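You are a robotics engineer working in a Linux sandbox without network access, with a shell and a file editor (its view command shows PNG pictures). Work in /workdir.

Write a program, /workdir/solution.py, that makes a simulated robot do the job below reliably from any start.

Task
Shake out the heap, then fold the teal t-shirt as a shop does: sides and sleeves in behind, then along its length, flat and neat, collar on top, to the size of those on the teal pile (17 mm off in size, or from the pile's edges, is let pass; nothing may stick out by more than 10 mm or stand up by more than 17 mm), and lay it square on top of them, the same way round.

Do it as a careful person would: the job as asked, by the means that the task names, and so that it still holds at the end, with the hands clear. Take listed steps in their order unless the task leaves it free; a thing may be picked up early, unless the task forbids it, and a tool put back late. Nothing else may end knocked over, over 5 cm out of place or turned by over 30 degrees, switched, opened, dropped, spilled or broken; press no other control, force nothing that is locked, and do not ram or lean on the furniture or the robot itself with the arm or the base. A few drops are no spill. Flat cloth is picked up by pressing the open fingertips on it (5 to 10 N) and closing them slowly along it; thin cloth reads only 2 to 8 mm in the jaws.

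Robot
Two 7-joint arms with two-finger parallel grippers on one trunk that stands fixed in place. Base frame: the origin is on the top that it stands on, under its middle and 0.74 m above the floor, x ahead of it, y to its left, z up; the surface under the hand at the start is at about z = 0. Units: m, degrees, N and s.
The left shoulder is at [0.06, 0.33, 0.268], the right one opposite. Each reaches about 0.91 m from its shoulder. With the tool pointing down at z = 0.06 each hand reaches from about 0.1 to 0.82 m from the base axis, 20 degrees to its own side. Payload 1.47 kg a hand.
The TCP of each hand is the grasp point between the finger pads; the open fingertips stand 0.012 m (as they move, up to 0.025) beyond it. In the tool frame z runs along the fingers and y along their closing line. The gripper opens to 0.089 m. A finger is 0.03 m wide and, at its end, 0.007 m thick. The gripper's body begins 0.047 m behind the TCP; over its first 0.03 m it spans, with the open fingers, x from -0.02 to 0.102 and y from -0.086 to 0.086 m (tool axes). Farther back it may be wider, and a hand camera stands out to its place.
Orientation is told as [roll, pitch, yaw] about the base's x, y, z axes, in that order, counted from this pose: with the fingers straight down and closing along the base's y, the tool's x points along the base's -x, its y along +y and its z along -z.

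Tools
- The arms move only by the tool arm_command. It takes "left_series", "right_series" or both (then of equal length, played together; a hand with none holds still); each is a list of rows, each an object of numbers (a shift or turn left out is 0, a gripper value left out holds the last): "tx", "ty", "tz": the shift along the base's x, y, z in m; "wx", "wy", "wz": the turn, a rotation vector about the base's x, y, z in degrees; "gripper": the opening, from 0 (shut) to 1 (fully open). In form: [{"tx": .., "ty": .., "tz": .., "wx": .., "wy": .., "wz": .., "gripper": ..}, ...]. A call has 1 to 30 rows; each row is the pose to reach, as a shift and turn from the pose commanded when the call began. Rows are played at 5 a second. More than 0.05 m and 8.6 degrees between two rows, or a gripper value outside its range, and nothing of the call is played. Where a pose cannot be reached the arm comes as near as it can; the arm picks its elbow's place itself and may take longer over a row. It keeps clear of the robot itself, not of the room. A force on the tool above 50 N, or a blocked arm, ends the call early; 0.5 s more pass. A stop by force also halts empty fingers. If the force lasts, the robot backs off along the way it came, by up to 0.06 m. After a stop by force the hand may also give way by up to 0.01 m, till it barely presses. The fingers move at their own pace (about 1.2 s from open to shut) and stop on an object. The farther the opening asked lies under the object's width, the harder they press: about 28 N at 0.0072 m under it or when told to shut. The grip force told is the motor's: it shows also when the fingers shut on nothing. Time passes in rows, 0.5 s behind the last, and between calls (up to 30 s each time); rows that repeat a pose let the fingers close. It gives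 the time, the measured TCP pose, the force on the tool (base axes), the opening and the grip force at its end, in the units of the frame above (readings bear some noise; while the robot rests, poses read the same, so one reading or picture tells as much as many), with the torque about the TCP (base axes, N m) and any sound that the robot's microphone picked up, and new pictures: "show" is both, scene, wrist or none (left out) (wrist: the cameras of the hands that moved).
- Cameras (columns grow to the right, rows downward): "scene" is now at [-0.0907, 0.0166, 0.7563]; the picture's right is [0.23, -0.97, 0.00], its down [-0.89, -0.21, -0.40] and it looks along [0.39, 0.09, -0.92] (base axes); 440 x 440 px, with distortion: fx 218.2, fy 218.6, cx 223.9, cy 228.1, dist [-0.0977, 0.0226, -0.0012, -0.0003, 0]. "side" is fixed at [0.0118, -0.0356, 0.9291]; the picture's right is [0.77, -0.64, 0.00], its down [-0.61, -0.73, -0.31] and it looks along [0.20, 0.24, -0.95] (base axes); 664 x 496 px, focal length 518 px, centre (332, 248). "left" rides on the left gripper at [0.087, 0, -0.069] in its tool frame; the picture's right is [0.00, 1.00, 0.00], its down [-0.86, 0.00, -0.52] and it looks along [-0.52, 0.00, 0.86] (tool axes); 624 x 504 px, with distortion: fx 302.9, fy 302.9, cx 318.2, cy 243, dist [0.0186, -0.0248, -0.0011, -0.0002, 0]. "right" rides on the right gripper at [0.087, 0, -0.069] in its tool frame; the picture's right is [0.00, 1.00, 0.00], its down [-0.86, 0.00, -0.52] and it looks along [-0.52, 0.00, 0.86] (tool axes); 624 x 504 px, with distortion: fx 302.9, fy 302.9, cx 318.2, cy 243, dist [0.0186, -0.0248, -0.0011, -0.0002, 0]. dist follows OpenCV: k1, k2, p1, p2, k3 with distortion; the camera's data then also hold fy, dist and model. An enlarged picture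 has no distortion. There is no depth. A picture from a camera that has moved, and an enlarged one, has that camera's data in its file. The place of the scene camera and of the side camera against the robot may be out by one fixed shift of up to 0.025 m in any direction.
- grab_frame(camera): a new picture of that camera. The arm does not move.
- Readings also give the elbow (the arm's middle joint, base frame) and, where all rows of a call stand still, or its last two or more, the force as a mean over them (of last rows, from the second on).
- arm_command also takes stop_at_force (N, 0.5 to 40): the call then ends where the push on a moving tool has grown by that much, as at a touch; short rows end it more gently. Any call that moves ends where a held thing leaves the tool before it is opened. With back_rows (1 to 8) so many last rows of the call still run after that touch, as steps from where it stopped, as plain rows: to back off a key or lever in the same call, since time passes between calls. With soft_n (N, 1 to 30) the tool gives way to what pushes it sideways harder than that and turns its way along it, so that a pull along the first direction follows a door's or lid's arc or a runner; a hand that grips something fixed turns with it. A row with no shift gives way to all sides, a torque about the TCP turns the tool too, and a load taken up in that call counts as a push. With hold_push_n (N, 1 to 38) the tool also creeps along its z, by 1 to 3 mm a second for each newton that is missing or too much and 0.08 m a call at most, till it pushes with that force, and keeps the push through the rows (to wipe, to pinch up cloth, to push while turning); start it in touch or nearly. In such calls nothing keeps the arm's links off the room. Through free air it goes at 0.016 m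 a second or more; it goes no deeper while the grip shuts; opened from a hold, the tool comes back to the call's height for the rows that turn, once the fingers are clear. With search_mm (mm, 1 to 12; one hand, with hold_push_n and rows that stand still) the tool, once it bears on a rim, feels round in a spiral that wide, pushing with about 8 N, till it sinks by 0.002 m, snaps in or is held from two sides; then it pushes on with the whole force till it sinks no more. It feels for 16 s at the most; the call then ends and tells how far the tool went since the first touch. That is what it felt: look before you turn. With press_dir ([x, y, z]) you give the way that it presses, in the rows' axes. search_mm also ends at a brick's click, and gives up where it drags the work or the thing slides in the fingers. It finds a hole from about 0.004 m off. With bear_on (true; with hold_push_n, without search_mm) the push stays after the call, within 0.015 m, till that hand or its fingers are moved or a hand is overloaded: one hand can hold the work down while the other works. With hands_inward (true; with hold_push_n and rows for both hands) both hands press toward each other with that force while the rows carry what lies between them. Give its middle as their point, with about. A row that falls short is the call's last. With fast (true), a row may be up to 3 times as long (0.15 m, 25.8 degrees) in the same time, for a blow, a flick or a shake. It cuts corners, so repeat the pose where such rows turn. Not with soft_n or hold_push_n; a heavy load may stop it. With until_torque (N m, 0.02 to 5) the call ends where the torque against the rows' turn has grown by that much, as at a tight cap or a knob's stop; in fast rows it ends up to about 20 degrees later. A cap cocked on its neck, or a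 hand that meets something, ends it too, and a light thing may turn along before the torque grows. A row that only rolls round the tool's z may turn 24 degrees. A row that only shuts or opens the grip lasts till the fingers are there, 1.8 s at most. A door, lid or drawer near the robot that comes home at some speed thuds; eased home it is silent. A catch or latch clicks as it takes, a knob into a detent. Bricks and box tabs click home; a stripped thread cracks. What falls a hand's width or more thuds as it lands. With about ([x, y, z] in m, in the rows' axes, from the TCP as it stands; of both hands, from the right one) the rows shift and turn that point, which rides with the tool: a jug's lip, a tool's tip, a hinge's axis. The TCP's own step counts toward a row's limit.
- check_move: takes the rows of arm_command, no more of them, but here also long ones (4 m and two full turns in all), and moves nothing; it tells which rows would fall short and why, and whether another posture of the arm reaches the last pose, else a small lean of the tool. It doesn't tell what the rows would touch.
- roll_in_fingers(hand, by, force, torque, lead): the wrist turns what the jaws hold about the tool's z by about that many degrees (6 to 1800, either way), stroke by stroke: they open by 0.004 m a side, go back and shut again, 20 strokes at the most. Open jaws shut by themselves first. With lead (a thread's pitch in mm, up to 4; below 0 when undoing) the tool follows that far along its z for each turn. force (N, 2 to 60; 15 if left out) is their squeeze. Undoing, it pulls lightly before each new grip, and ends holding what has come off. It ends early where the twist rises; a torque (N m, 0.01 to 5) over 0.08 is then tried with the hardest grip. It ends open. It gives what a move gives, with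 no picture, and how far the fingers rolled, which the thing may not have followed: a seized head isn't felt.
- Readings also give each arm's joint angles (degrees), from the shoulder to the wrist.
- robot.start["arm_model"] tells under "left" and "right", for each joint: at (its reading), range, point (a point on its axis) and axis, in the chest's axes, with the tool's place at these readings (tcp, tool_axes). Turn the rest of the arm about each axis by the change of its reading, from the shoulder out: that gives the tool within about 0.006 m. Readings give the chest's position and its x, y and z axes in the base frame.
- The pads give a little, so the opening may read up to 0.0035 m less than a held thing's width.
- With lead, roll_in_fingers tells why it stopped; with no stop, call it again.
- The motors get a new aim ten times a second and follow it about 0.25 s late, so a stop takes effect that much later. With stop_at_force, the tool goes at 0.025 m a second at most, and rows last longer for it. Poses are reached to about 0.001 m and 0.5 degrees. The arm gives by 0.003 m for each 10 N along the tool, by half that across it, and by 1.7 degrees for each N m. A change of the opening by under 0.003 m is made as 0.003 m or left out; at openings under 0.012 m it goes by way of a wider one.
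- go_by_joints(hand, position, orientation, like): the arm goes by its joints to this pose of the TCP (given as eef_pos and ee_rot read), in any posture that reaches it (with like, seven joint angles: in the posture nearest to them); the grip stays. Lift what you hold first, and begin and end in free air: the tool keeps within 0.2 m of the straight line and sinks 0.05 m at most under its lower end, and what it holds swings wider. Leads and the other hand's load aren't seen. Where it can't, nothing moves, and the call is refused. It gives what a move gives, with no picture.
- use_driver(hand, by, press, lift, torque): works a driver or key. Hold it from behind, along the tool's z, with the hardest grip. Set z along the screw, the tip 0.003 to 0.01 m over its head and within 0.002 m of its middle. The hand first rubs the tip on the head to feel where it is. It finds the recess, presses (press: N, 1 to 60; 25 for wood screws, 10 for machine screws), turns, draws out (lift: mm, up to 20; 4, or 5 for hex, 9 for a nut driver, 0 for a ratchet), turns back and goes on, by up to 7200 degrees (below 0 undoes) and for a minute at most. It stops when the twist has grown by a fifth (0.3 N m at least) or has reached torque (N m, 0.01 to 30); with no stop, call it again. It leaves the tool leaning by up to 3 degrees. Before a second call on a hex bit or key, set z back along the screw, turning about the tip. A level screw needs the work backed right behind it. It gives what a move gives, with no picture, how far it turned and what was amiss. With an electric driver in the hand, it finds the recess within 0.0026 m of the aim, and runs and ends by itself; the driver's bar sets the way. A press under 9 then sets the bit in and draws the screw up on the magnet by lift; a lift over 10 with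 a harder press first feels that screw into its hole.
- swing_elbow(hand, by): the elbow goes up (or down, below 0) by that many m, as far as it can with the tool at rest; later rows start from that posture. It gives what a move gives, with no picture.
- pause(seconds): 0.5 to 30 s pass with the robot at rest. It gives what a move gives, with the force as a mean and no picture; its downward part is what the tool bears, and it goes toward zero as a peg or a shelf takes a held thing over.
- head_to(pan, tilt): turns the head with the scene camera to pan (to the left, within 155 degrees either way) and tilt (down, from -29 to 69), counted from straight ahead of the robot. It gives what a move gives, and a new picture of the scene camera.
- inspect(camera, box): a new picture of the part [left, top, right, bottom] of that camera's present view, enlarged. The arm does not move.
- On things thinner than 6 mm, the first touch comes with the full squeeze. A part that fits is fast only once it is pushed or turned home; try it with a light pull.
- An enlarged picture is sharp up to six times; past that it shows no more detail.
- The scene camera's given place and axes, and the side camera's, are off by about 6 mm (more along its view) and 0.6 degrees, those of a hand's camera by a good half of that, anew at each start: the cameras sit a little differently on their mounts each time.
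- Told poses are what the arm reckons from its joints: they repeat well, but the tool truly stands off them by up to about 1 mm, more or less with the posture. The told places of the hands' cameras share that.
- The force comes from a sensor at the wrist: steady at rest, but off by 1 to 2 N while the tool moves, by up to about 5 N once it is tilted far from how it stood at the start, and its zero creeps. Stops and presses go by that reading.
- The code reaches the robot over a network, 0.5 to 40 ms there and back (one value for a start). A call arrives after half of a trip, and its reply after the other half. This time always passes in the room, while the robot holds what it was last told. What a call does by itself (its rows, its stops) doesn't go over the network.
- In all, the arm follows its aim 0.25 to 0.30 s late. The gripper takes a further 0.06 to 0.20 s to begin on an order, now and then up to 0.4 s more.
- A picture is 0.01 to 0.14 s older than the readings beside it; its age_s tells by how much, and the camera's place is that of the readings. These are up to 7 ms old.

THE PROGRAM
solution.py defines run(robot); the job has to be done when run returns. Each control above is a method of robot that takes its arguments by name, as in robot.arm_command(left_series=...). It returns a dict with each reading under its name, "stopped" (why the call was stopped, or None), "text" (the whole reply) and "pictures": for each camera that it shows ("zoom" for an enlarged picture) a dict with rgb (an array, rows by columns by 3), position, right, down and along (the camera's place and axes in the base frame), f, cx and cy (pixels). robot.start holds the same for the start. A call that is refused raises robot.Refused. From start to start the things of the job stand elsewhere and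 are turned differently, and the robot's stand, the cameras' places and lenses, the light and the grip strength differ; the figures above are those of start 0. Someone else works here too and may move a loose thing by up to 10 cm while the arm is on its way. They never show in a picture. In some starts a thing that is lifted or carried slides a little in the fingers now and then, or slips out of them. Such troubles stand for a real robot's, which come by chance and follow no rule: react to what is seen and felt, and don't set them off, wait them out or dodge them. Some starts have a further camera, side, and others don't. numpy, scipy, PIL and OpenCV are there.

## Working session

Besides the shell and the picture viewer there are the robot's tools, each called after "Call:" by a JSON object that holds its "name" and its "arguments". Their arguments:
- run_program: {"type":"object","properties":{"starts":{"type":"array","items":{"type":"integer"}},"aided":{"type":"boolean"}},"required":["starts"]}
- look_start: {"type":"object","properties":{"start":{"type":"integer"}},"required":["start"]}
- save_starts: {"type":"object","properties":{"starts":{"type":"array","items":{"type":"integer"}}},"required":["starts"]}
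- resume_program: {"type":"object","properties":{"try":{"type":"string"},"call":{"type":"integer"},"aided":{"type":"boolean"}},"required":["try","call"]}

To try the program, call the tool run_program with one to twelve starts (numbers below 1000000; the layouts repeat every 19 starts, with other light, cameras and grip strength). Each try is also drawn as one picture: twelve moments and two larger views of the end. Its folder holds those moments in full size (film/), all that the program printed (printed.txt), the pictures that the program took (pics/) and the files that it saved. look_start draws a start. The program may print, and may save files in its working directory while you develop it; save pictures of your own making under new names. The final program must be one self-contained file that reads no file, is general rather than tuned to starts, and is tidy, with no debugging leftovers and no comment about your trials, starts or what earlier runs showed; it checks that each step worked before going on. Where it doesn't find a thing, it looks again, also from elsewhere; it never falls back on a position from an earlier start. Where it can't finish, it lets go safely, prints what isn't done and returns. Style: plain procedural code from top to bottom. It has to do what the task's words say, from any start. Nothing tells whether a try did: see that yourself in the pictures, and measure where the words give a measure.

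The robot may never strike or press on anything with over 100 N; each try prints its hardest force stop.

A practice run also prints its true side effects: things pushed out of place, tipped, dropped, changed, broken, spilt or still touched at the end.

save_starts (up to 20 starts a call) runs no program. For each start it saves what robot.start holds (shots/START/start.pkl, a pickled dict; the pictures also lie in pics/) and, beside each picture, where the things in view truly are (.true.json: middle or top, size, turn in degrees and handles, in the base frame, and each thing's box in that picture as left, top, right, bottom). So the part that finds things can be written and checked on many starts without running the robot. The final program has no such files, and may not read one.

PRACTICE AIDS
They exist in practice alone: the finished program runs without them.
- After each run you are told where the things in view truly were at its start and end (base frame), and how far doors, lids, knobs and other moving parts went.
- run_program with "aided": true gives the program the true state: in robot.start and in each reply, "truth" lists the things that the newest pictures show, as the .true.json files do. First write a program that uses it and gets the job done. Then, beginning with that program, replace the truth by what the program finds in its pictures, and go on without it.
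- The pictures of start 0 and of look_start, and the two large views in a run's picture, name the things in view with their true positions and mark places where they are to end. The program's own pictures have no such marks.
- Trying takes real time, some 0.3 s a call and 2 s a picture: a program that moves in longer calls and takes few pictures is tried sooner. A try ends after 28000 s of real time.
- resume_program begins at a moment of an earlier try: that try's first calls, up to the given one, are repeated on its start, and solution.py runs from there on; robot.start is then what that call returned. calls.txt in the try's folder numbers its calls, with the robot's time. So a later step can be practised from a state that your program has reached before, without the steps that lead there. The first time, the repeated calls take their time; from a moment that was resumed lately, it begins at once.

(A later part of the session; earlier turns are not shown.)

```bash
cd /workdir; sed -n 1,300p src/d_job.py
```

```text
# ---------------------------------------------------------------- looking about
def picture(robot, camera):
    reply = robot.grab_frame(camera=camera)
    truth(reply)  #dbg
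    return reply['pictures'][camera]


def look_from_above(robot, points, height, hands=HANDS):
    h, V = viewpoint(points, height, hands)
    travel(robot, {h: V, OTHER[h]: resting(OTHER[h])} if len(hands) == 2 else {h: V}, FULL)
    return h, picture(robot, h)


def turn_head(robot, target):
    d = np.asarray(target) - S['head']
    reply = robot.head_to(pan=float(angle(d)), tilt=float(min(np.degrees(np.arctan2(-d[2], norm(d[:2]))), 66.0)))
    return take_reading(reply)['pictures']['scene']


def on_table(p):
    """How far places lie inside the table's edges."""
    return np.min([offset - p @ normal for normal, offset, _ in S['edges']] + [0.95 - norm(p - [0.06, 0.0])], 0)


def off_pile(p):
    """How far places lie outside the pile."""
    if not S.get('pile'):
        return np.ones(np.shape(p)[:-1])
    pile = S['pile']
    return np.maximum(np.abs((p - pile['centre']) @ pile['up']) - pile['length'] / 2,
                      np.abs((p - pile['centre']) @ left_of(pile['up'])) - pile['width'] / 2)


def clearance(p):
    """How far places lie from all that the spread shirt has to keep off."""
    cells = np.clip(np.round((p - ROOM[0, 0]) / 0.01).astype(int), 0, len(ROOM) - 1)
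    gaps = [offset - p @ normal - (0.035 if wall else 0.0) for normal, offset, wall in S['edges']]
    gaps += [norm(p - base) - 0.1 for base in BASE.values()] + [norm(p - [0.02, 0.0]) - 0.11]
    return np.min(gaps + [off_pile(p) - 0.02, S['clutter'][cells[..., 1], cells[..., 0]] - 0.02], 0)


def teal_patches(pic, G, z):
    return patches(opened((sample(pic, tealness(pic), G, z) > 0.06) & (on_table(G) > -0.06) & (off_pile(G) > 0.012), 3), G)


def head_search(robot):
    """Rough place of the loose shirt, from the head."""
    travel(robot, {h: resting(h) for h in HANDS}, FULL)
    for a in (0, 50, -50):
        pic = turn_head(robot, np.r_[0.4 * unit(a), 0])
        found = patches((sample(pic, tealness(pic), ROOM, 0.02) > 0.06) & (on_table(ROOM) > -0.05) & (off_pile(ROOM) > 0.05), ROOM)
        if found:
            return widened(found[0], 0.04)
    raise Spoilt('the shirt is nowhere to be seen')


def widened(o, by):
    return o + by * normed(o - middle(o))


def see_shirt(robot, name='', z=0.003):
    """A picture of the whole shirt from above, and its outline."""
    if S['seen'] is None:
        for attempt in range(4):
            _, pic = look_from_above(robot, S['shirt'], np.clip(0.3 + 0.45 * np.ptp(S['shirt'], axis=0).max(), 0.4, 0.53))
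            G = grid(middle(S['shirt']), 0.45, 0.002)
            found = teal_patches(pic, G, z)
            if not found:
                S['shirt'] = head_search(robot)
                continue
            o = found[0]
            keep(name, pic, o, z)  #dbg
            cut = filled(o, G) & grown(sample(pic, past_fingers(pic), G, z) < 0.5, 3)
            S['shirt'], S['seen'] = np.vstack([o] + [ring(p, 0.06) for p in G[cut][::10]]), (pic, o)
            if not cut.any() or attempt > 1:
                break
    if S['seen'] is None:
        raise Spoilt('the shirt is nowhere to be seen')
    return S['seen']


def relief(robot, centre, low, high, name=''):
    """Two pictures from above a place, a grid over it and the heights there."""
    h, V = viewpoint(ring(centre, 0.16), low + 0.35, sway=0.035)
    aside = np.r_[0.035 * unit(V[3] + 90), 0, 0, 0, 0]
    if norm((V + aside - S['aim'][h])[:2]) > norm((V - aside - S['aim'][h])[:2]):
        aside = -aside
    travel(robot, {h: V + aside, OTHER[h]: resting(OTHER[h])}, FULL)
    pics = [picture(robot, h)]
    glide(robot, {h: S['aim'][h] - 2 * aside}, {h: S['aim'][h] - 2 * aside})
    pics.append(picture(robot, h))
    G = grid(centre, 0.18, 0.001)
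    H = heights(pics, G, low - 0.006, high)
    keep_relief(name, pics, G, H, low)  #dbg
    return pics, G, H


def pile_in(pic, near, top):
    """The pile's place, direction and size, if it shows in this picture."""
    G = grid(near, 0.4, 0.002)
    for o in patches(opened((sample(pic, tealness(pic), G, top - 0.01) > 0.06) & (on_table(G) > -0.06), 3), G, 0.025):
        pose = print_pose(pic, o, top)
        if pose and area(o) < 0.06 and area(o) > 0.85 * np.prod(cv2.minAreaRect(o.astype(np.float32))[1]):
            disc, up = pose
            up = up * np.sign(extent(o, disc, up, 0.05) - extent(o, disc, -up, 0.05))
            back, front = extent(o, disc, -up, 0.05), ((o - disc) @ up).max()
            width = sum(extent(o, disc, side * left_of(up), 0.05) for side in (1, -1))
            return dict(centre=disc + (front - back) / 2 * up, up=up, length=front + back + 0.005, width=width + 0.003, top=top, disc=disc)


def find_pile(robot, guesses, unseen):
    """Looks at the likely places, then at the parts of the table not yet seen, till the pile is found."""
    guesses = list(guesses)
    for _ in range(6):
        target = guesses.pop(0) if guesses else ROOM[np.unravel_index(blur(unseen, 9).argmax(), unseen.shape)]
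        _, pic = look_from_above(robot, ring(target, 0.16), 0.42)
        view = top_view(pic, past_fingers(pic) & past_robot(pic))
        unseen = unseen & ~view['seen'] & (norm(ROOM - target) > 0.1)
        save('search', pic['rgb'][::2, ::2, ::-1])  #dbg
        pile = pile_in(pic, target, S['top'])
        if pile:
            log('pile', {k: np.round(v, 3).tolist() for k, v in pile.items()}, round(angle(pile['up']), 1))  #dbg
            return pile
        guesses += [middle(o) for o in patches(view['teal'] & (on_table(ROOM) > 0), ROOM, 0.008)
                    if min(norm(middle(o) - p) for p in [target] + guesses) > 0.05 and norm(middle(o) - middle(S['shirt'])) > 0.15]
    raise Spoilt('the pile is nowhere to be seen')


def survey(robot):
    """Finds the table's edges, the heap, the pile and the other things."""
    pics = robot.start['pictures']
    S['head'] = np.array(pics['scene']['position'])
    heads = [pics['scene']] + [turn_head(robot, np.r_[0.3 * unit(a), 0]) for a in (65, -40)]
    heads = [top_view(pic, past_robot(pic)) for pic in heads]
    hands = [top_view(pics[h], past_robot(pics[h]) & past_fingers(pics[h])) for h in HANDS]
    S['edges'] = table_edges(heads, hands, np.array([0.25, 0.1]))
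    inside = on_table(ROOM) > 0
    teal = patches(heads[0]['teal'] & inside, ROOM, 0.0015) or patches(np.any([v['teal'] for v in heads + hands], 0) & inside, ROOM, 0.0015)
    if not teal:
        raise Spoilt('no teal cloth is to be seen')
    prints = [np.sum(filled(o, ROOM) & ~heads[0]['teal']) > 25 for o in teal]
    loose = int(np.argmin(prints))
    S['shirt'] = ring(middle(teal[loose]), 0.16)
    seen = np.any([v['seen'] for v in heads + hands], 0)
    wood = np.median(heads[0]['warm'][heads[0]['seen'] & inside])
    clutter = opened(np.any([v['seen'] & (v['warm'] > wood + 0.6) for v in heads], 0) & (on_table(ROOM) > 0.04), 4)
    S['clutter'] = cv2.distanceTransform((~clutter).astype(np.uint8), cv2.DIST_L2, 5) * 0.01
    log('shirt', [np.round(middle(o), 2) for o in teal], prints, clutter.sum(), ROOM[clutter].mean(0) if clutter.any() else '')  #dbg
    for h in HANDS[::-1]:
        jump(robot, h, resting(h))
    S['top'] = 0.04
    unseen = (on_table(ROOM) > 0.08) & ~seen & (np.min([norm(ROOM - p) for p in (*BASE.values(), [0, 0])], 0) > 0.14)
    pile = find_pile(robot, [middle(o) for k, o in enumerate(teal) if k != loose and area(o) > 0.015], unseen)
    pics, G, H = relief(robot, pile['centre'], 0.0, 0.09, 'pile')
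    S['top'] = float(np.median(H[norm(G - pile['centre']) < 0.07]))
    S['pile'] = pile_in(pics[0], pile['centre'], S['top']) or pile
    log('pile', {k: np.round(v, 3).tolist() for k, v in S['pile'].items()}, round(angle(S['pile']['up']), 1))  #dbg


# ---------------------------------------------------------------- shaking out
BODY_WIDTH, BODY_LENGTH, SHOULDER_LENGTH = 0.32, 0.43, 0.406       # the last is taken 0.09 m beside the middle
FOOTPRINT = np.array([(s, side * t) for side in (1, -1) for s, t in
                      ((-0.225, 0.0), (-0.225, 0.08), (-0.225, 0.16), (-0.08, 0.16), (0.03, 0.21), (0.13, 0.24), (0.215, 0.06))])
HIGH = 0.37
# Places along the spread shirt and heights of the hands as they lay it by its sleeves, and by its hem.
BY_SLEEVES = ((-0.1, 0.355), (-0.2, 0.35), (-0.18, 0.30), (-0.075, 0.18), (0.045, 0.04), (0.11, 0.006))
BY_HEM = ((-0.17, 0.08), (-0.05, 0.3), (0.08, 0.45), (0.23, 0.445), (0.19, 0.40), (0.06, 0.25), (-0.1, 0.06), (-0.2, 0.006))


def footprint(centre, e):
    return centre + FOOTPRINT[:, :1] * e + FOOTPRINT[:, 1:] * left_of(e)


def working_room(centre, e, sign):
    """How much room (below 0) the hands lack to lay the shirt out at this place and make its folds there."""
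    d = left_of(e)
    def room(*folds):
        ways = [arc((centre + s0 * e + t0 * d, centre + s1 * e + t1 * d, along, 0.01), 3, 0.5, 0, 0) for s0, t0, s1, t1, along in folds]
        return max(share_out(ways, keep=15)[0], -0.02)
    needed = [room(*[(-0.21, t, 0.17, t, d) for t in (0.068, -0.068)]) + 0.008, carrying_way(centre - 0.02 * e, e, 0.22)[0] + 0.016]
    for half, stroke in ((0.245, BY_SLEEVES[1::2]), (0.145, BY_HEM[3::2])):
        needed += [min(slack(h, V), norm(V[:2] - BASE[h]) - 0.14) for s, z in stroke for h, V in holding([(centre + s * e, z)], sign * e, half)[0].items()]
    log('   place', np.round(centre, 2), round(angle(e)), np.round(needed, 3)) if P.get('v') else 0  #dbg
    return min(min(needed) - 0.016, 0)


def work_place(sign):
    """Middle and direction for the spread shirt, its collar away from (1) or toward (-1) the robot."""
    if sign not in S['places']:
        C = ROOM[on_table(ROOM) > 0.15]
        options = []
        for a in np.arange(-40.0, 21.0, 10.0):
            e = sign * unit(a)
            reach = np.array([norm(C + s * e + side * 0.07 * unit(a + 90) - BASE[h]) for s in (-0.225, 0.215) for h, side in zip(HANDS, (1, -1))])
            clear = clearance(footprint(C[:, None], e)).min(1)
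            score = np.minimum(clear, 0.015) + 0.2 * np.minimum(reach.min(0) - 0.3, 0) - 0.1 * np.maximum(reach.max(0), 0.72) - 4e-4 * abs(a)
            for _ in range(5):
                k = np.argmax(score + 0.01 * clear - 0.02 * reach.max(0))
                options.append((score[k], C[k], e))
                score[norm(C - C[k]) < 0.018 * (a != 0) + 0.002] = -1
        best = None
        for bound, centre, e in sorted(options, key=lambda option: -option[0]):
            if best is None or bound > best[0] + 0.003:
                score = bound + working_room(centre, e, sign)
                best = (score, centre, e) if best is None or score > best[0] else best
        log('work place', sign, np.round(best[1], 3), round(angle(best[2])), round(best[0], 3))  #dbg
        S['places'][sign] = best[1:]
    return S['places'][sign]


def shaking_place():
    """Where the shirt is held up: over the work place, and turned so that the head sees one of its faces."""
    centre, ahead = work_place(1)
    view = angle(centre - S['head'][:2])
    return centre - 0.02 * ahead, unit(np.clip(angle(ahead), view - 25, view + 25))


def end_of(o, tip, toward):
    """A place to pinch at a tip of the cloth, and the way inward from it."""
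    q = o[norm(o - tip) < 0.035].mean(0)
    inward = normed(toward - q)
    return q + 0.006 * inward, inward


SPINS = (0.0, 30.0, -30.0, 60.0, -60.0)


def end_stance(q, inward):
    return np.array([[q[0], q[1], 0.002, angle(inward), 0, 0]])


def pinch_ends(robot, ends):
    """Takes two ends of the cloth at once, if there is room for that."""
    options = [share_out([end_stance(*end) for end in ends], spins=SPINS, orders=[order]) for order in (HANDS, HANDS[::-1])]
    room, ways = max(((min(room, room_along(lifting({h: V[0] for h, V in ways.items()})[0]) + 0.012), ways) for room, ways in options), key=lambda option: option[0])
    log('both ends: room', round(room, 3), {h: np.round(V[0], 2).tolist() for h, V in ways.items()})  #dbg
    if room > 0.012:
        pinch(robot, {h: V[0] for h, V in ways.items()}, {h: inward for h, (_, inward) in zip(ways, ends)}, 0.03, push=6.0)
    return room > 0.012


def draw_out(robot, ends):
    """Takes one end with one hand and draws the cloth out in a line, then takes the end that trails with the other."""
    centre, ahead = work_place(1)
    options = []
    for (h, side), (end, other) in itertools.product(zip(HANDS, (1, -1)), (ends, ends[::-1])):
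        V, room, _ = (best[0] for best in postures(h, end_stance(*end), 1, SPINS))
        u = unit(angle(end[0] - other[0]) + np.arange(-40.0, 41.0, 5.0))
        goals, tails = other[0] + 0.5 * u, other[0] + 0.18 * u
        rooms = np.min([clearance(other[0] + k * u) + 0.08 - 0.2 * k for k in (0.25, 0.4, 0.5)]
                       + [0.72 - norm(tails - BASE[OTHER[h]]), 0.65 - norm(goals - BASE[h]), norm(goals - BASE[h]) - 0.3, 0.1 * side * u[:, 1]], 0)
        k = np.argmax(np.minimum(rooms, 0.04) + 0.03 * u @ u[8])
        options.append((min(room, rooms[k]), h, V[0], end[1], [(goals[k], 0.06)]))
        across = side * left_of(ahead)
        options.append((min(room, 0.01) - 1e-3 * norm(end[0] - BASE[h]), h, V[0], end[1],
                        [(end[0], 0.3), (centre - 0.15 * across, 0.38), (centre - 0.02 * across, 0.25), (centre + 0.24 * across, 0.06)]))
    room, h, V, inward, way = max(options, key=lambda option: option[0])
    goal, second = way[-1][0], OTHER[h]
    log('draw', h, np.round(goal, 3), round(room, 3), len(way))  #dbg
    if room < 0:
        raise Spoilt('the shirt is out of reach')
    travel(robot, {h: raised(V, HOVER), second: resting(second)}, 0.03)
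    pinch(robot, {h: V}, {h: inward}, 0.03, push=5.5)
    cam = V[3] if len(way) == 1 else np.clip(V[3], -60, 60)
    glide(robot, {h: raised(V, 0.035) - np.r_[0.03 * inward, 0, 0, 0, 0]}, *[{h: W} for W in free_way(h, through([np.r_[p, z] for p, z in way], 0.09), cam)])
    behind = goal + (0.3 if len(way) == 1 else 0.4) * normed((V[:2] if len(way) == 1 else way[-2][0]) - goal)
    _, pic = look_from_above(robot, ring(behind, 0.17), 0.42, [second])
    found = teal_patches(pic, grid(behind, 0.4, 0.002), 0.003)
    if not found or opening(h) < 0.001:
        raise Halt('the shirt slipped from the hand')
    o = found[0]
    keep('dragged', pic, o, 0.003)  #dbg
    q, inward = end_of(o, o[norm(o - goal).argmax()], goal)
    V, rooms, costs = postures(second, end_stance(q, inward), 25, SPINS)
    rooms = np.minimum(rooms, apart(limbs(second, V[:, 0])[0], limbs(h, S['aim'][h])[0]))
    if rooms.max() < 0.005:
        raise Halt('the trailing end is out of reach')
    pinch(robot, {second: V[np.argmax(rooms - costs), 0]}, {second: inward}, 0.03, push=5.5)


def take_heap(robot):
    """Takes the two ends of the cloth that lie farthest apart."""
    _, o = see_shirt(robot, 'heap')
    spans = norm(o[:, None] - o[None])
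    ends = [end_of(o, o[k], middle(o)) for k in np.unravel_index(spans.argmax(), spans.shape)]
    if not pinch_ends(robot, ends):
        draw_out(robot, ends)


def take_sleeves(robot, o, m, e):
    """Takes both sleeves of a shirt that lies roughly open."""
    ends = [end_of(o, o[((o - m) @ (side * left_of(e) + 0.3 * e)).argmax()], m + 0.3 * e) for side in (1, -1)]
    if not pinch_ends(robot, ends):
        draw_out(robot, ends)


def holding(marks, ahead, half, cams=(None, None), spacing=0.04):
    """Legs for both hands, side by side, through marks (place, height)."""
```

```bash
cd /workdir; sed -n 300,600p src/d_job.py; cat src/t_push.py
```

```text
    """Legs for both hands, side by side, through marks (place, height)."""
    points = through([np.r_[p, z] for p, z in marks], spacing)
    ways = [free_way(h, points + np.r_[side * half * left_of(ahead), 0], cam) for h, side, cam in zip(HANDS, (1, -1), cams)]
    return [dict(zip(HANDS, pair)) for pair in zip(*ways)]


def lifting(grips):
    """Legs that bring both hands from their grips to holding the shirt up, their half distance and their cameras' directions there."""
    centre, ahead = shaking_place()
    turn = wrap(angle(left_of(ahead)) - angle(grips['left'] - grips['right']))
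    cams = []
    for h, side in zip(HANDS, (1, -1)):
        az = angle(centre + side * 0.2 * left_of(ahead) - BASE[h])
        cams.append(az + np.clip(grips[h][3] + turn - az, -100, 100))
    half = np.clip(norm(grips['left'][:2] - grips['right'][:2]) / 2, 0.12, 0.19)
    return [{h: raised(grips[h], 0.05) for h in HANDS}] + holding([(centre, 0.25), (centre, HIGH)], ahead, half, cams, 0.2), half, cams


def front_shows(pic, centre, ahead, z):
    """Whether the print hangs down on the side of the held shirt that faces the head."""
    G = grid([0.0, 0.1], 0.2, 0.002)
    P = np.dstack([centre + G[..., :1] * left_of(ahead), z - G[..., 1]])
    teal, red = (sample(pic, image, P[..., :2], P[..., 2]) for image in (tealness(pic), pic['rgb'][..., 0]))
    save('hang', sample(pic, pic['rgb'], P[..., :2], P[..., 2])[..., ::-1])  #dbg
    found = patches(opened(teal > 0.025, 5), G)
    if not found:
        return False
    o = found[0]
    top = np.mean([o[np.argmin(o[:, 1] + 3 * np.abs(o[:, 0] - t)), 1] for t in (-0.1, 0.1)])
    inside = filled(cv2.convexHull(o.astype(np.float32))[:, 0], G) & (np.abs(G[..., 0]) < 0.1) & (G[..., 1] < top + 0.15)
    below = print_mask(teal, red, inside) & (G[..., 1] > top + 0.055)
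    log('hang top', round(top, 3), 'print', below.sum())  #dbg
    return below.sum() > 40


def shake_and_lay(robot):
    """Holds the shirt up by its sleeves, shakes it and lays it face down. Returns the direction of its collar."""
    centre, ahead = shaking_place()
    legs, half, cams = lifting(S['aim'])
    glide(robot, *legs)
    z = HIGH
    slackened = force('right') - force('left')
    pull = 0.0
    while half < 0.29 and pull < 1.6:
        half += 0.02 if pull < 0.5 else 0.01
        glide(robot, *holding([(centre, z)], ahead, half, cams))
        pull = (force('right') - force('left') - slackened)[:2] @ left_of(ahead) / 2
    log('stretch', round(half, 3), round(pull, 1))  #dbg
    if pull < 1.0:
        raise Halt('the shirt is not held by both hands')
    half -= 0.006
    top = holding([(centre, z)], ahead, half, cams)[0]
    low = {h: V + np.r_[0.02 * ahead, -0.07, 0, 0, 0] for h, V in top.items()}
    glide(robot, low, top, low, top, step=0.14, turn=24, fast=True)
    sign = -1 if front_shows(turn_head(robot, np.r_[centre, z - 0.15]), centre, ahead, z) else 1
    centre, e = work_place(sign)
    cams = [cam + wrap(angle(sign * e) - angle(ahead)) for cam in cams]
    glide(robot, *holding([(centre + s * e, height) for s, height in BY_SLEEVES], sign * e, half, cams), step=0.049)
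    tell('laid')  #dbg
    grip(robot, HANDS, 0.03)
    S['shirt'], S['seen'] = footprint(centre + 0.05 * e, e)[[0, 1, 2, 4, 5, 7, 8, 9, 11, 12]], None
    return e


def spread(robot):
    take_heap(robot)
    S['e'] = shake_and_lay(robot)


def lay_by_hem(robot):
    """Lifts the shirt by the corners of its hem, so that the collar falls open, and lays it out."""
    pic, o = see_shirt(robot, 'first')
    sign = 1 if S['e'] @ work_place(1)[1] > 0 else -1
    across = sign * left_of(S['e'])
    corners = [o[(o @ (side * 0.8 * across - S['e'])).argmax()] for side in (1, -1)]
    across = normed(corners[0] - corners[1])
    inward = -sign * left_of(across)
    log('hem', round(norm(corners[0] - corners[1]), 3), np.round(corners, 3).tolist(), 'area', round(area(o), 4))  #dbg
    if abs(norm(corners[0] - corners[1]) - BODY_WIDTH) > 0.05:
        raise Spoilt('the hem does not lie open')
    spots = [corner + P['hem_in'] * inward - side * 0.02 * across for corner, side in zip(corners, (1, -1))]
    room, ways = share_out([np.array([[*q, 0.002, angle(across), 0, 0]]) for q in spots], orders=[HANDS], spins=(0.0, 15.0, -15.0))
    log('hem room', round(room, 3), {h: np.round(V[0], 3).tolist() for h, V in ways.items()})  #dbg
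    if room < 0:
        raise Spoilt('the hem is out of reach')
    pinch(robot, {h: V[0] for h, V in ways.items()}, {h: inward for h in HANDS}, 0.026, push=5.5)
    centre, e = work_place(sign)
    half = norm(spots[0] - spots[1]) / 2
    cams = [S['aim'][h][3] + wrap(angle(e) - angle(inward)) for h in HANDS]
    glide(robot, {h: raised(V, 0.03) for h, V in S['aim'].items()},
          *holding([(centre + s * e, z) for s, z in BY_HEM], sign * e, half + P['taut'], cams, P['speed']), step=0.049)
    tell('laid')  #dbg
    clear = {h: V - np.r_[0.015 * e, 0, 0, 0, 0] for h, V in S['aim'].items()}
    glide(robot, dict(S['aim'], gap=0.02, rows=3), dict(clear, rows=2), {h: raised(V, 0.05) for h, V in clear.items()})
    S['shirt'], S['seen'], S['e'] = footprint(centre, e), None, e


# ---------------------------------------------------------------- folding
def arc(fold, count, rise, scoop, tip):
    """Stances that take an edge over. The fingers lean toward the way they go at first, and trail at the end."""
    p, q, along, z = fold
    k = np.linspace(0, 1, count)[:, None]
    u, r = normed(q - p), norm(q - p) / 2
    return np.c_[p + u * r * (1 - np.cos(np.pi * k)), 0.001 + (z - 0.001) * k + rise * r * np.sin(np.pi * k),
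                 np.full(count, angle(along)), u * (scoop - (scoop + tip) * k)]


def turn_over(robot, folds, gap=0.03, push=7.0, rise=0.45, scoop=0.0, tip=0.0, wipe=0.025):
    """Takes one or two edges over, each (from, to, the edge's direction, height to let go at). Tells whether there was room."""
    ways = [arc(fold, 5, rise, scoop, tip) for fold in folds]
    room, ways = share_out([np.vstack([V, V[-1] + np.r_[wipe * normed(V[-1, :2] - V[0, :2]), 0, 0, 0, 0]]) for V in ways])
    log('turn over: room', round(room, 3), {h: (np.round(V[0], 3).tolist(), np.round(V[-1], 3).tolist()) for h, V in ways.items()})  #dbg
    if room < 0.002 * len(folds):
        return False
    onward = {h: normed(q - p) for h, (p, q, _, _) in zip(ways, folds)}
    pinch(robot, {h: V[0] for h, V in ways.items()}, onward, gap, push)
    count = int(max(norm(q - p) for p, q, _, _ in folds) / 0.02) + 4
    rows = {h: np.c_[arc(fold, count, rise, 0, 0)[:, :3], np.linspace(V[0, 3:], V[-1, 3:], count)] for fold, (h, V) in zip(folds, ways.items())}
    legs = [{h: V[i] for h, V in rows.items()} for i in range(1, count)]
    while legs:
        try:
            legs = glide(robot, *legs)
        except Slip as slip:
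            legs = slip.args[0][1:]
    tell('over', list(ways))  #dbg
    end = {h: raised(V[-1], 0.01 * np.sin(np.radians(tip))) for h, V in rows.items()}
    wiped = {h: V + np.r_[wipe * onward[h], 0, 0, 0, 0] for h, V in end.items()}
    glide(robot, dict(end, gap=0.02, rows=3), dict(wiped, rows=2), {h: raised(V, 0.05) for h, V in wiped.items()})
    return True


def fold_side(robot, o, m, e, out, line):
    """Folds all that lies farther out than a line along the body onto the back."""
    def over(s, t, z, onward=0.0):
        return m + s * e + t * out, m + (s + onward) * e + (2 * line - t) * out, e, z
    for attempt in range(4):
        s, t = (o - m) @ e, (o - m) @ out
        log('side', round(line, 3), np.round([extent(o, m + k * e, out) - line for k in (0.02, 0.07, 0.13, 0.2, 0.26, 0.32, 0.36)], 3), round(t.max() - line, 3))  #dbg
        if t.max() < line + 0.035:
            return o
        k = np.argmax(t - 0.3 * np.abs(s - 0.32) * (attempt == 0))
        near = norm(o - o[k]) < 0.02
        sleeve = s[near].mean(), t[near].mean() - P['side_in']
        corner = 0.02 - extent(o, m + (t[s < 0.05].max() - 0.025) * out, -e)
        both = [over(*sleeve, 0.012), over(corner, extent(o, m + corner * e, out) - 0.006, 0.008)]
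        if attempt or P['one'] or not turn_over(robot, both, **P['side']):
            if not turn_over(robot, [over(*sleeve, 0.012, P['slant'] * 2 * (sleeve[1] - line) * (attempt == 0))], **P['side']):
                raise Spoilt('a side is out of reach')
        _, o = see_shirt(robot, 'side', z=0.004)
    raise Spoilt('a side stays out')


def fold_sides(robot):
    pic, o = see_shirt(robot, 'open')
    m, e, width = body_frame(o, S['e'])
    d = left_of(e)
    lengths = [extent(o, m + side * 0.09 * d, e) for side in (1, -1)]
    sleeves = [((o - m) @ (side * d)).max() for side in (1, -1)]
    log('open', round(angle(e)), np.round(m, 3), 'width', round(width, 3), 'lengths', np.round(lengths, 3), round(((o - m) @ e).max(), 3), 'sleeves', np.round(sleeves, 3), 'area', round(area(o), 4))  #dbg
    if abs(width - BODY_WIDTH) > 0.025 or min(lengths) < SHOULDER_LENGTH - 0.05:
        raise Spoilt('the shirt does not lie open')
    if sum(map(area, printed(pic, o, 0.003))) > 0.002:
        raise Spoilt('the shirt lies face up')
    target = S['pile']['width']
    o = fold_side(robot, o, m, e, d, target / 2)
    folded = np.mean([extent(o, m + s * e, d) for s in (0.03, 0.12, 0.22, 0.3, 0.35)])
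    fold_side(robot, o, m, e, -d, target / 2 + np.clip(target / 2 - folded, -0.008, 0.008))
    S['e'] = e


def fold_length(robot):
    _, o = see_shirt(robot, 'strip', z=0.004)
    e = unit(straightest(o, angle(S['e']), 15, both=False))
    d = left_of(e)
    c = middle(o)
    c = c + np.mean([extent(o, c + s * e, d) - extent(o, c + s * e, -d) for s in (-0.15, -0.05, 0.05, 0.14)]) / 2 * d
    widths = [extent(o, c + s * e, d) + extent(o, c + s * e, -d) for s in (-0.17, -0.08, 0.0, 0.08, 0.15)]
    top = ((o - c) @ e).max()
    log('strip widths', np.round(widths, 3), 'length', round(top + extent(o, c, -e, 0.07), 3))  #dbg
    if np.abs(np.array(widths) - S['pile']['width']).max() > 0.06 or top + extent(o, c, -e, 0.07) < BODY_LENGTH - 0.06:
        raise Spoilt('the sides are not folded in evenly')
    line = top - S['pile']['length']
    def over(t):
        s = 0.004 - extent(o, c + t * d, -e, 0.015)
        return c + s * e + t * d, c + (2 * line - s - P['len_c']) * e + t * d, d, 0.016
    if not (not P['one_len'] and turn_over(robot, [over(0.068), over(-0.068)], **P['len']) or turn_over(robot, [over(0.0)], **P['len'])):
        raise Spoilt('the hem is out of reach')
    S['shirt'], S['e'] = widened(o[(o - c) @ e > line], 0.02), e


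# ---------------------------------------------------------------- onto the pile
def packet(o, e):
    """Middle of the fold, direction to the collar, length and width of the folded shirt."""
    e = unit(straightest(o, angle(e), 25))
    d, c = left_of(e), middle(o)
    c = c - (extent(o, c, -e, 0.06) - 0.04) * e
    sides = extent(o, c, d, 0.025), extent(o, c, -d, 0.025)
    fold = c - 0.04 * e + (sides[0] - sides[1]) / 2 * d
    return fold, e, ((o - fold) @ e).max(), np.ptp(o @ d)


LIFT = np.array([(0, 0), (0.06, 0.2), (0.35, 0.62), (0.65, 0.98), (0.65, 1.25)])      # way and height, in lengths of the folded shirt
LAY = np.array([(1.02, 1.25), (1, 1), (0.8, 0.8), (0.62, 0.6), (0.45, 0.42), (0.3, 0.27), (0.15, 0.12), (0, 0)])


def carrying_way(fold, e, length):
    """The room, the hand and its stances for taking the folded shirt from its fold to the pile."""
    pile = S['pile']
    up = pile['up']
    goal = pile['centre'] - (length / 2 - P['bite']) * up
    options = []
    for h, side in itertools.product(HANDS, (1, -1)):
        lift = stance(h, fold + 0.002 * e, 0.001, angle(side * left_of(e))) + np.c_[LIFT[:, :1] * length * e, LIFT[:, 1] * length, np.zeros((len(LIFT), 3))]
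        end = stance(h, goal, pile['top'] + 0.01, angle(-side * left_of(up)))
        tipping = np.clip(1.15 - 1.3 * LAY[:, :1], 0, 1) * P['tip'] * up
        for lean in (0, 7, -7, 14, -14, 21, -21):
            if options and max(option[0] for option in options) > 0.013 - 1e-4 * abs(lean):
                break
            leaning = np.clip(2.0 - 2.5 * LAY[:, :1], 0, 1) * lean * left_of(up)
            lay = end + np.c_[LAY[:, :1] * (length - 0.01) * up, LAY[:, 1] * (length - 0.015), np.zeros(len(LAY)), tipping + leaning]
            way = np.vstack([lift, round_base(h, lift[-1], lay[0], np.linspace(0, 1, 9)[1:-1]), lay])
            options.append((min(slack(h, way).min(), 0.015) - 1e-4 * abs(lean) - 1e-5 * abs(end[3] - lift[0, 3]), h, way))
    return max(options, key=lambda option: option[0])


def carry(robot):
    """Lifts the folded shirt by the middle of its fold and lays it on the pile, collar first, which turns it face up."""
    _, o = see_shirt(robot, 'packet', z=0.012)
    fold, e, length, width = packet(o, S['e'])
    log('packet', round(length, 3), round(width, 3), 'fill', round(area(o) / length / width, 3), round(angle(e), 1))  #dbg
    if abs(length - S['pile']['length']) > 0.05 or abs(width - S['pile']['width']) > 0.06:
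        raise Spoilt('the folded shirt is not of the pile\'s size')
    relief(robot, middle(o), 0.0, 0.07, 'packet')  #dbg
    S['pile'] = find_pile(robot, [S['pile']['centre']], on_table(ROOM) > 0.08)
    up = S['pile']['up']
    room, h, way = carrying_way(fold, e, length)
    log('carry', h, round(room, 3), np.round(way[0], 3).tolist(), np.round(way[-1], 3).tolist())  #dbg
    travel(robot, {h: raised(way[0], HOVER), OTHER[h]: resting(OTHER[h])}, P['cgap'])
    pinch(robot, {h: way[0]}, {h: e}, P['cgap'], push=6.5, least=0.003)
    glide(robot, *[{h: V} for V in way[1:-len(LAY)]], step=0.035, turn=7.0)
    glide(robot, *[{h: V} for V in way[-len(LAY):]], step=0.03)
    tell('down', [h])  #dbg
    closeup(robot, h, 'down')  #dbg
    end = raised(way[-1], 0.015 * np.sin(np.radians(P['tip'])))
    clear = end + np.r_[-P['cwipe'] * up, 0.004, 0, 0, 0]
    glide(robot, {h: end, 'gap': 0.03, 'rows': 4}, {h: clear, 'rows': 3}, {h: clear + np.r_[-0.005 * up, 0.07, 0, 0, 0]})
    S['packet'] = length, width


def pat(robot, points, z):
    """Presses the cloth down at these places."""
    h = min(HANDS, key=lambda h: norm(points - BASE[h]).max())
    legs = []
    for p in points:
        V = postures(h, np.array([[p[0], p[1], z, angle(p - BASE[h]), 0, 0]]), 1)[0][0][0]
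        legs += [{h: raised(V, 0.06)}, {h: raised(V, 0.02)}, {h: V, 'rows': 2}, {h: raised(V, 0.06)}]
    travel(robot, {h: raised(legs[0][h], 0.02)}, 0.02)
    glide(robot, *legs)


def neaten(robot):
    pile = S['pile']
    up, d = pile['up'], left_of(pile['up'])
    pics, G, H = relief(robot, pile['centre'], pile['top'], pile['top'] + 0.07, 'piled')
    pat(robot, np.array([pile['centre'] + a * up + b * k * d for a, k in ((0.065, 1), (0.0, -1), (-0.07, 1)) for b in (-0.055, 0, 0.055)]), pile['top'] + 0.004)
    pics, G, H = relief(robot, pile['centre'], pile['top'], pile['top'] + 0.07, 'patted')


def work(robot):
    S.update(aim={}, model=robot.start['arm_model'], chest=robot.start['chest position'], edges=[], seen=None, places={})
    take_reading(robot.start, HANDS)
    survey(robot)
    steps = [spread, lay_by_hem, fold_sides, fold_length, carry, neaten]
    k = failures = 0
    while k < len(steps) and failures < P['tries']:
        try:
            log('==', steps[k].__name__, S['last']['time'])  #dbg
            steps[k](robot)
            k += 1
        except (Halt, Spoilt) as why:
            log('!!', type(why).__name__, str(why)[:80])  #dbg
            failures += 1
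            S['seen'] = None
            if isinstance(why, Halt):
                let_go(robot)
            else:
                k = 0
    travel(robot, {h: resting(h) for h in HANDS}, FULL)


P = dict(bite=0.013)


def slide(c, a, C, A, f):
    """Places and directions of a thing that slides on an arc from one pose to another."""
    turn = wrap(A - a) or 1e-3
    part = (np.exp(1j * np.radians(turn) * f) - 1) / (np.exp(1j * np.radians(turn)) - 1) * complex(*(C - c))
    return c + np.c_[part.real, part.imag], a + turn * f


def pile_truth(robot, c):
    h, V = viewpoint(ring(c, 0.16), 0.42, ['left'])
    travel(robot, {h: V}, FULL)
    r = robot.grab_frame(camera='left')
    save('p', r['pictures']['left']['rgb'][::2, ::2, ::-1])
    T = sorted([t for t in r['truth'] if t['name'].startswith('folded')], key=lambda t: -t['centre'][2])
    log('pile', S['last']['time'], [(t['centre'], t['yaw']) for t in T])
    return np.array(T[0]['centre'][:2]), T[0]['yaw'] + 90.0


def drag(robot, c, a, C, A, N, gap):
    Cs, As = slide(c, a, C, A, np.linspace(0, 1, 9))
    u = unit(As)
    options = []
    for lean in range(0, 41, 5):
        V = np.c_[Cs, np.full(len(Cs), 0.035), As + 90, -lean * left_of(u)]
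        options.append((min(slack('left', raised(V, -0.02)).min(), 0.02) - 1e-4 * lean, lean, V))
    room, lean, V = max(options, key=lambda o: o[0])
    log('drag', np.round(C, 3), round(A), 'lean', lean, round(room, 3))
    travel(robot, {'left': raised(V[0], 0.06)}, gap)
    zero = force('left')[2]; dz = -0.006
    for _ in range(7):
        glide(robot, {'left': raised(V[0], dz), 'rows': 2})
        f = force('left')[2] - zero
        log('   z', round(0.035 + dz, 4), round(f, 1))
        if f > N - 2:
            break
        dz -= min((N - f) * 0.0006, 0.006)
    for part in (V[1:5], V[5:]):
        glide(robot, *[{'left': raised(W, dz)} for W in part], step=0.025)
        log('   F', force('left'))
    glide(robot, {'left': raised(V[-1], 0.05)})


def run(robot):
    try:
        k = which(robot)
        S.update(aim={}, model=robot.start['arm_model'], chest=robot.start['chest position'], seen=None, places={})
        S['edges'] = [(unit(a), o, w) for a, o, w in ((0., .72, 'back'), (180., .08, False), (-90., .46, 'end'))]
        take_reading(robot.start, HANDS)
        for h in HANDS[::-1]:
            jump(robot, h, resting(h))
        c0, a0 = c, a = pile_truth(robot, np.array([0.13, 0.53]))
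        beta, turn, N, gap = {16: (-18, -28, 20, FULL), 3: (-5, -20, 12, FULL), 11: (8, -5, 20, 0.06), 0: (-5, -30, 28, FULL)}[k]
        C, A = c + 0.3 * unit(a + beta + turn / 2), a + turn
        drag(robot, c, a, C, A, N, gap)
        c, a = pile_truth(robot, C)
        drag(robot, c, a, c0, a0, N, gap)
        c, a = pile_truth(robot, c0)
    except Exception:
        log(traceback.format_exc())
```

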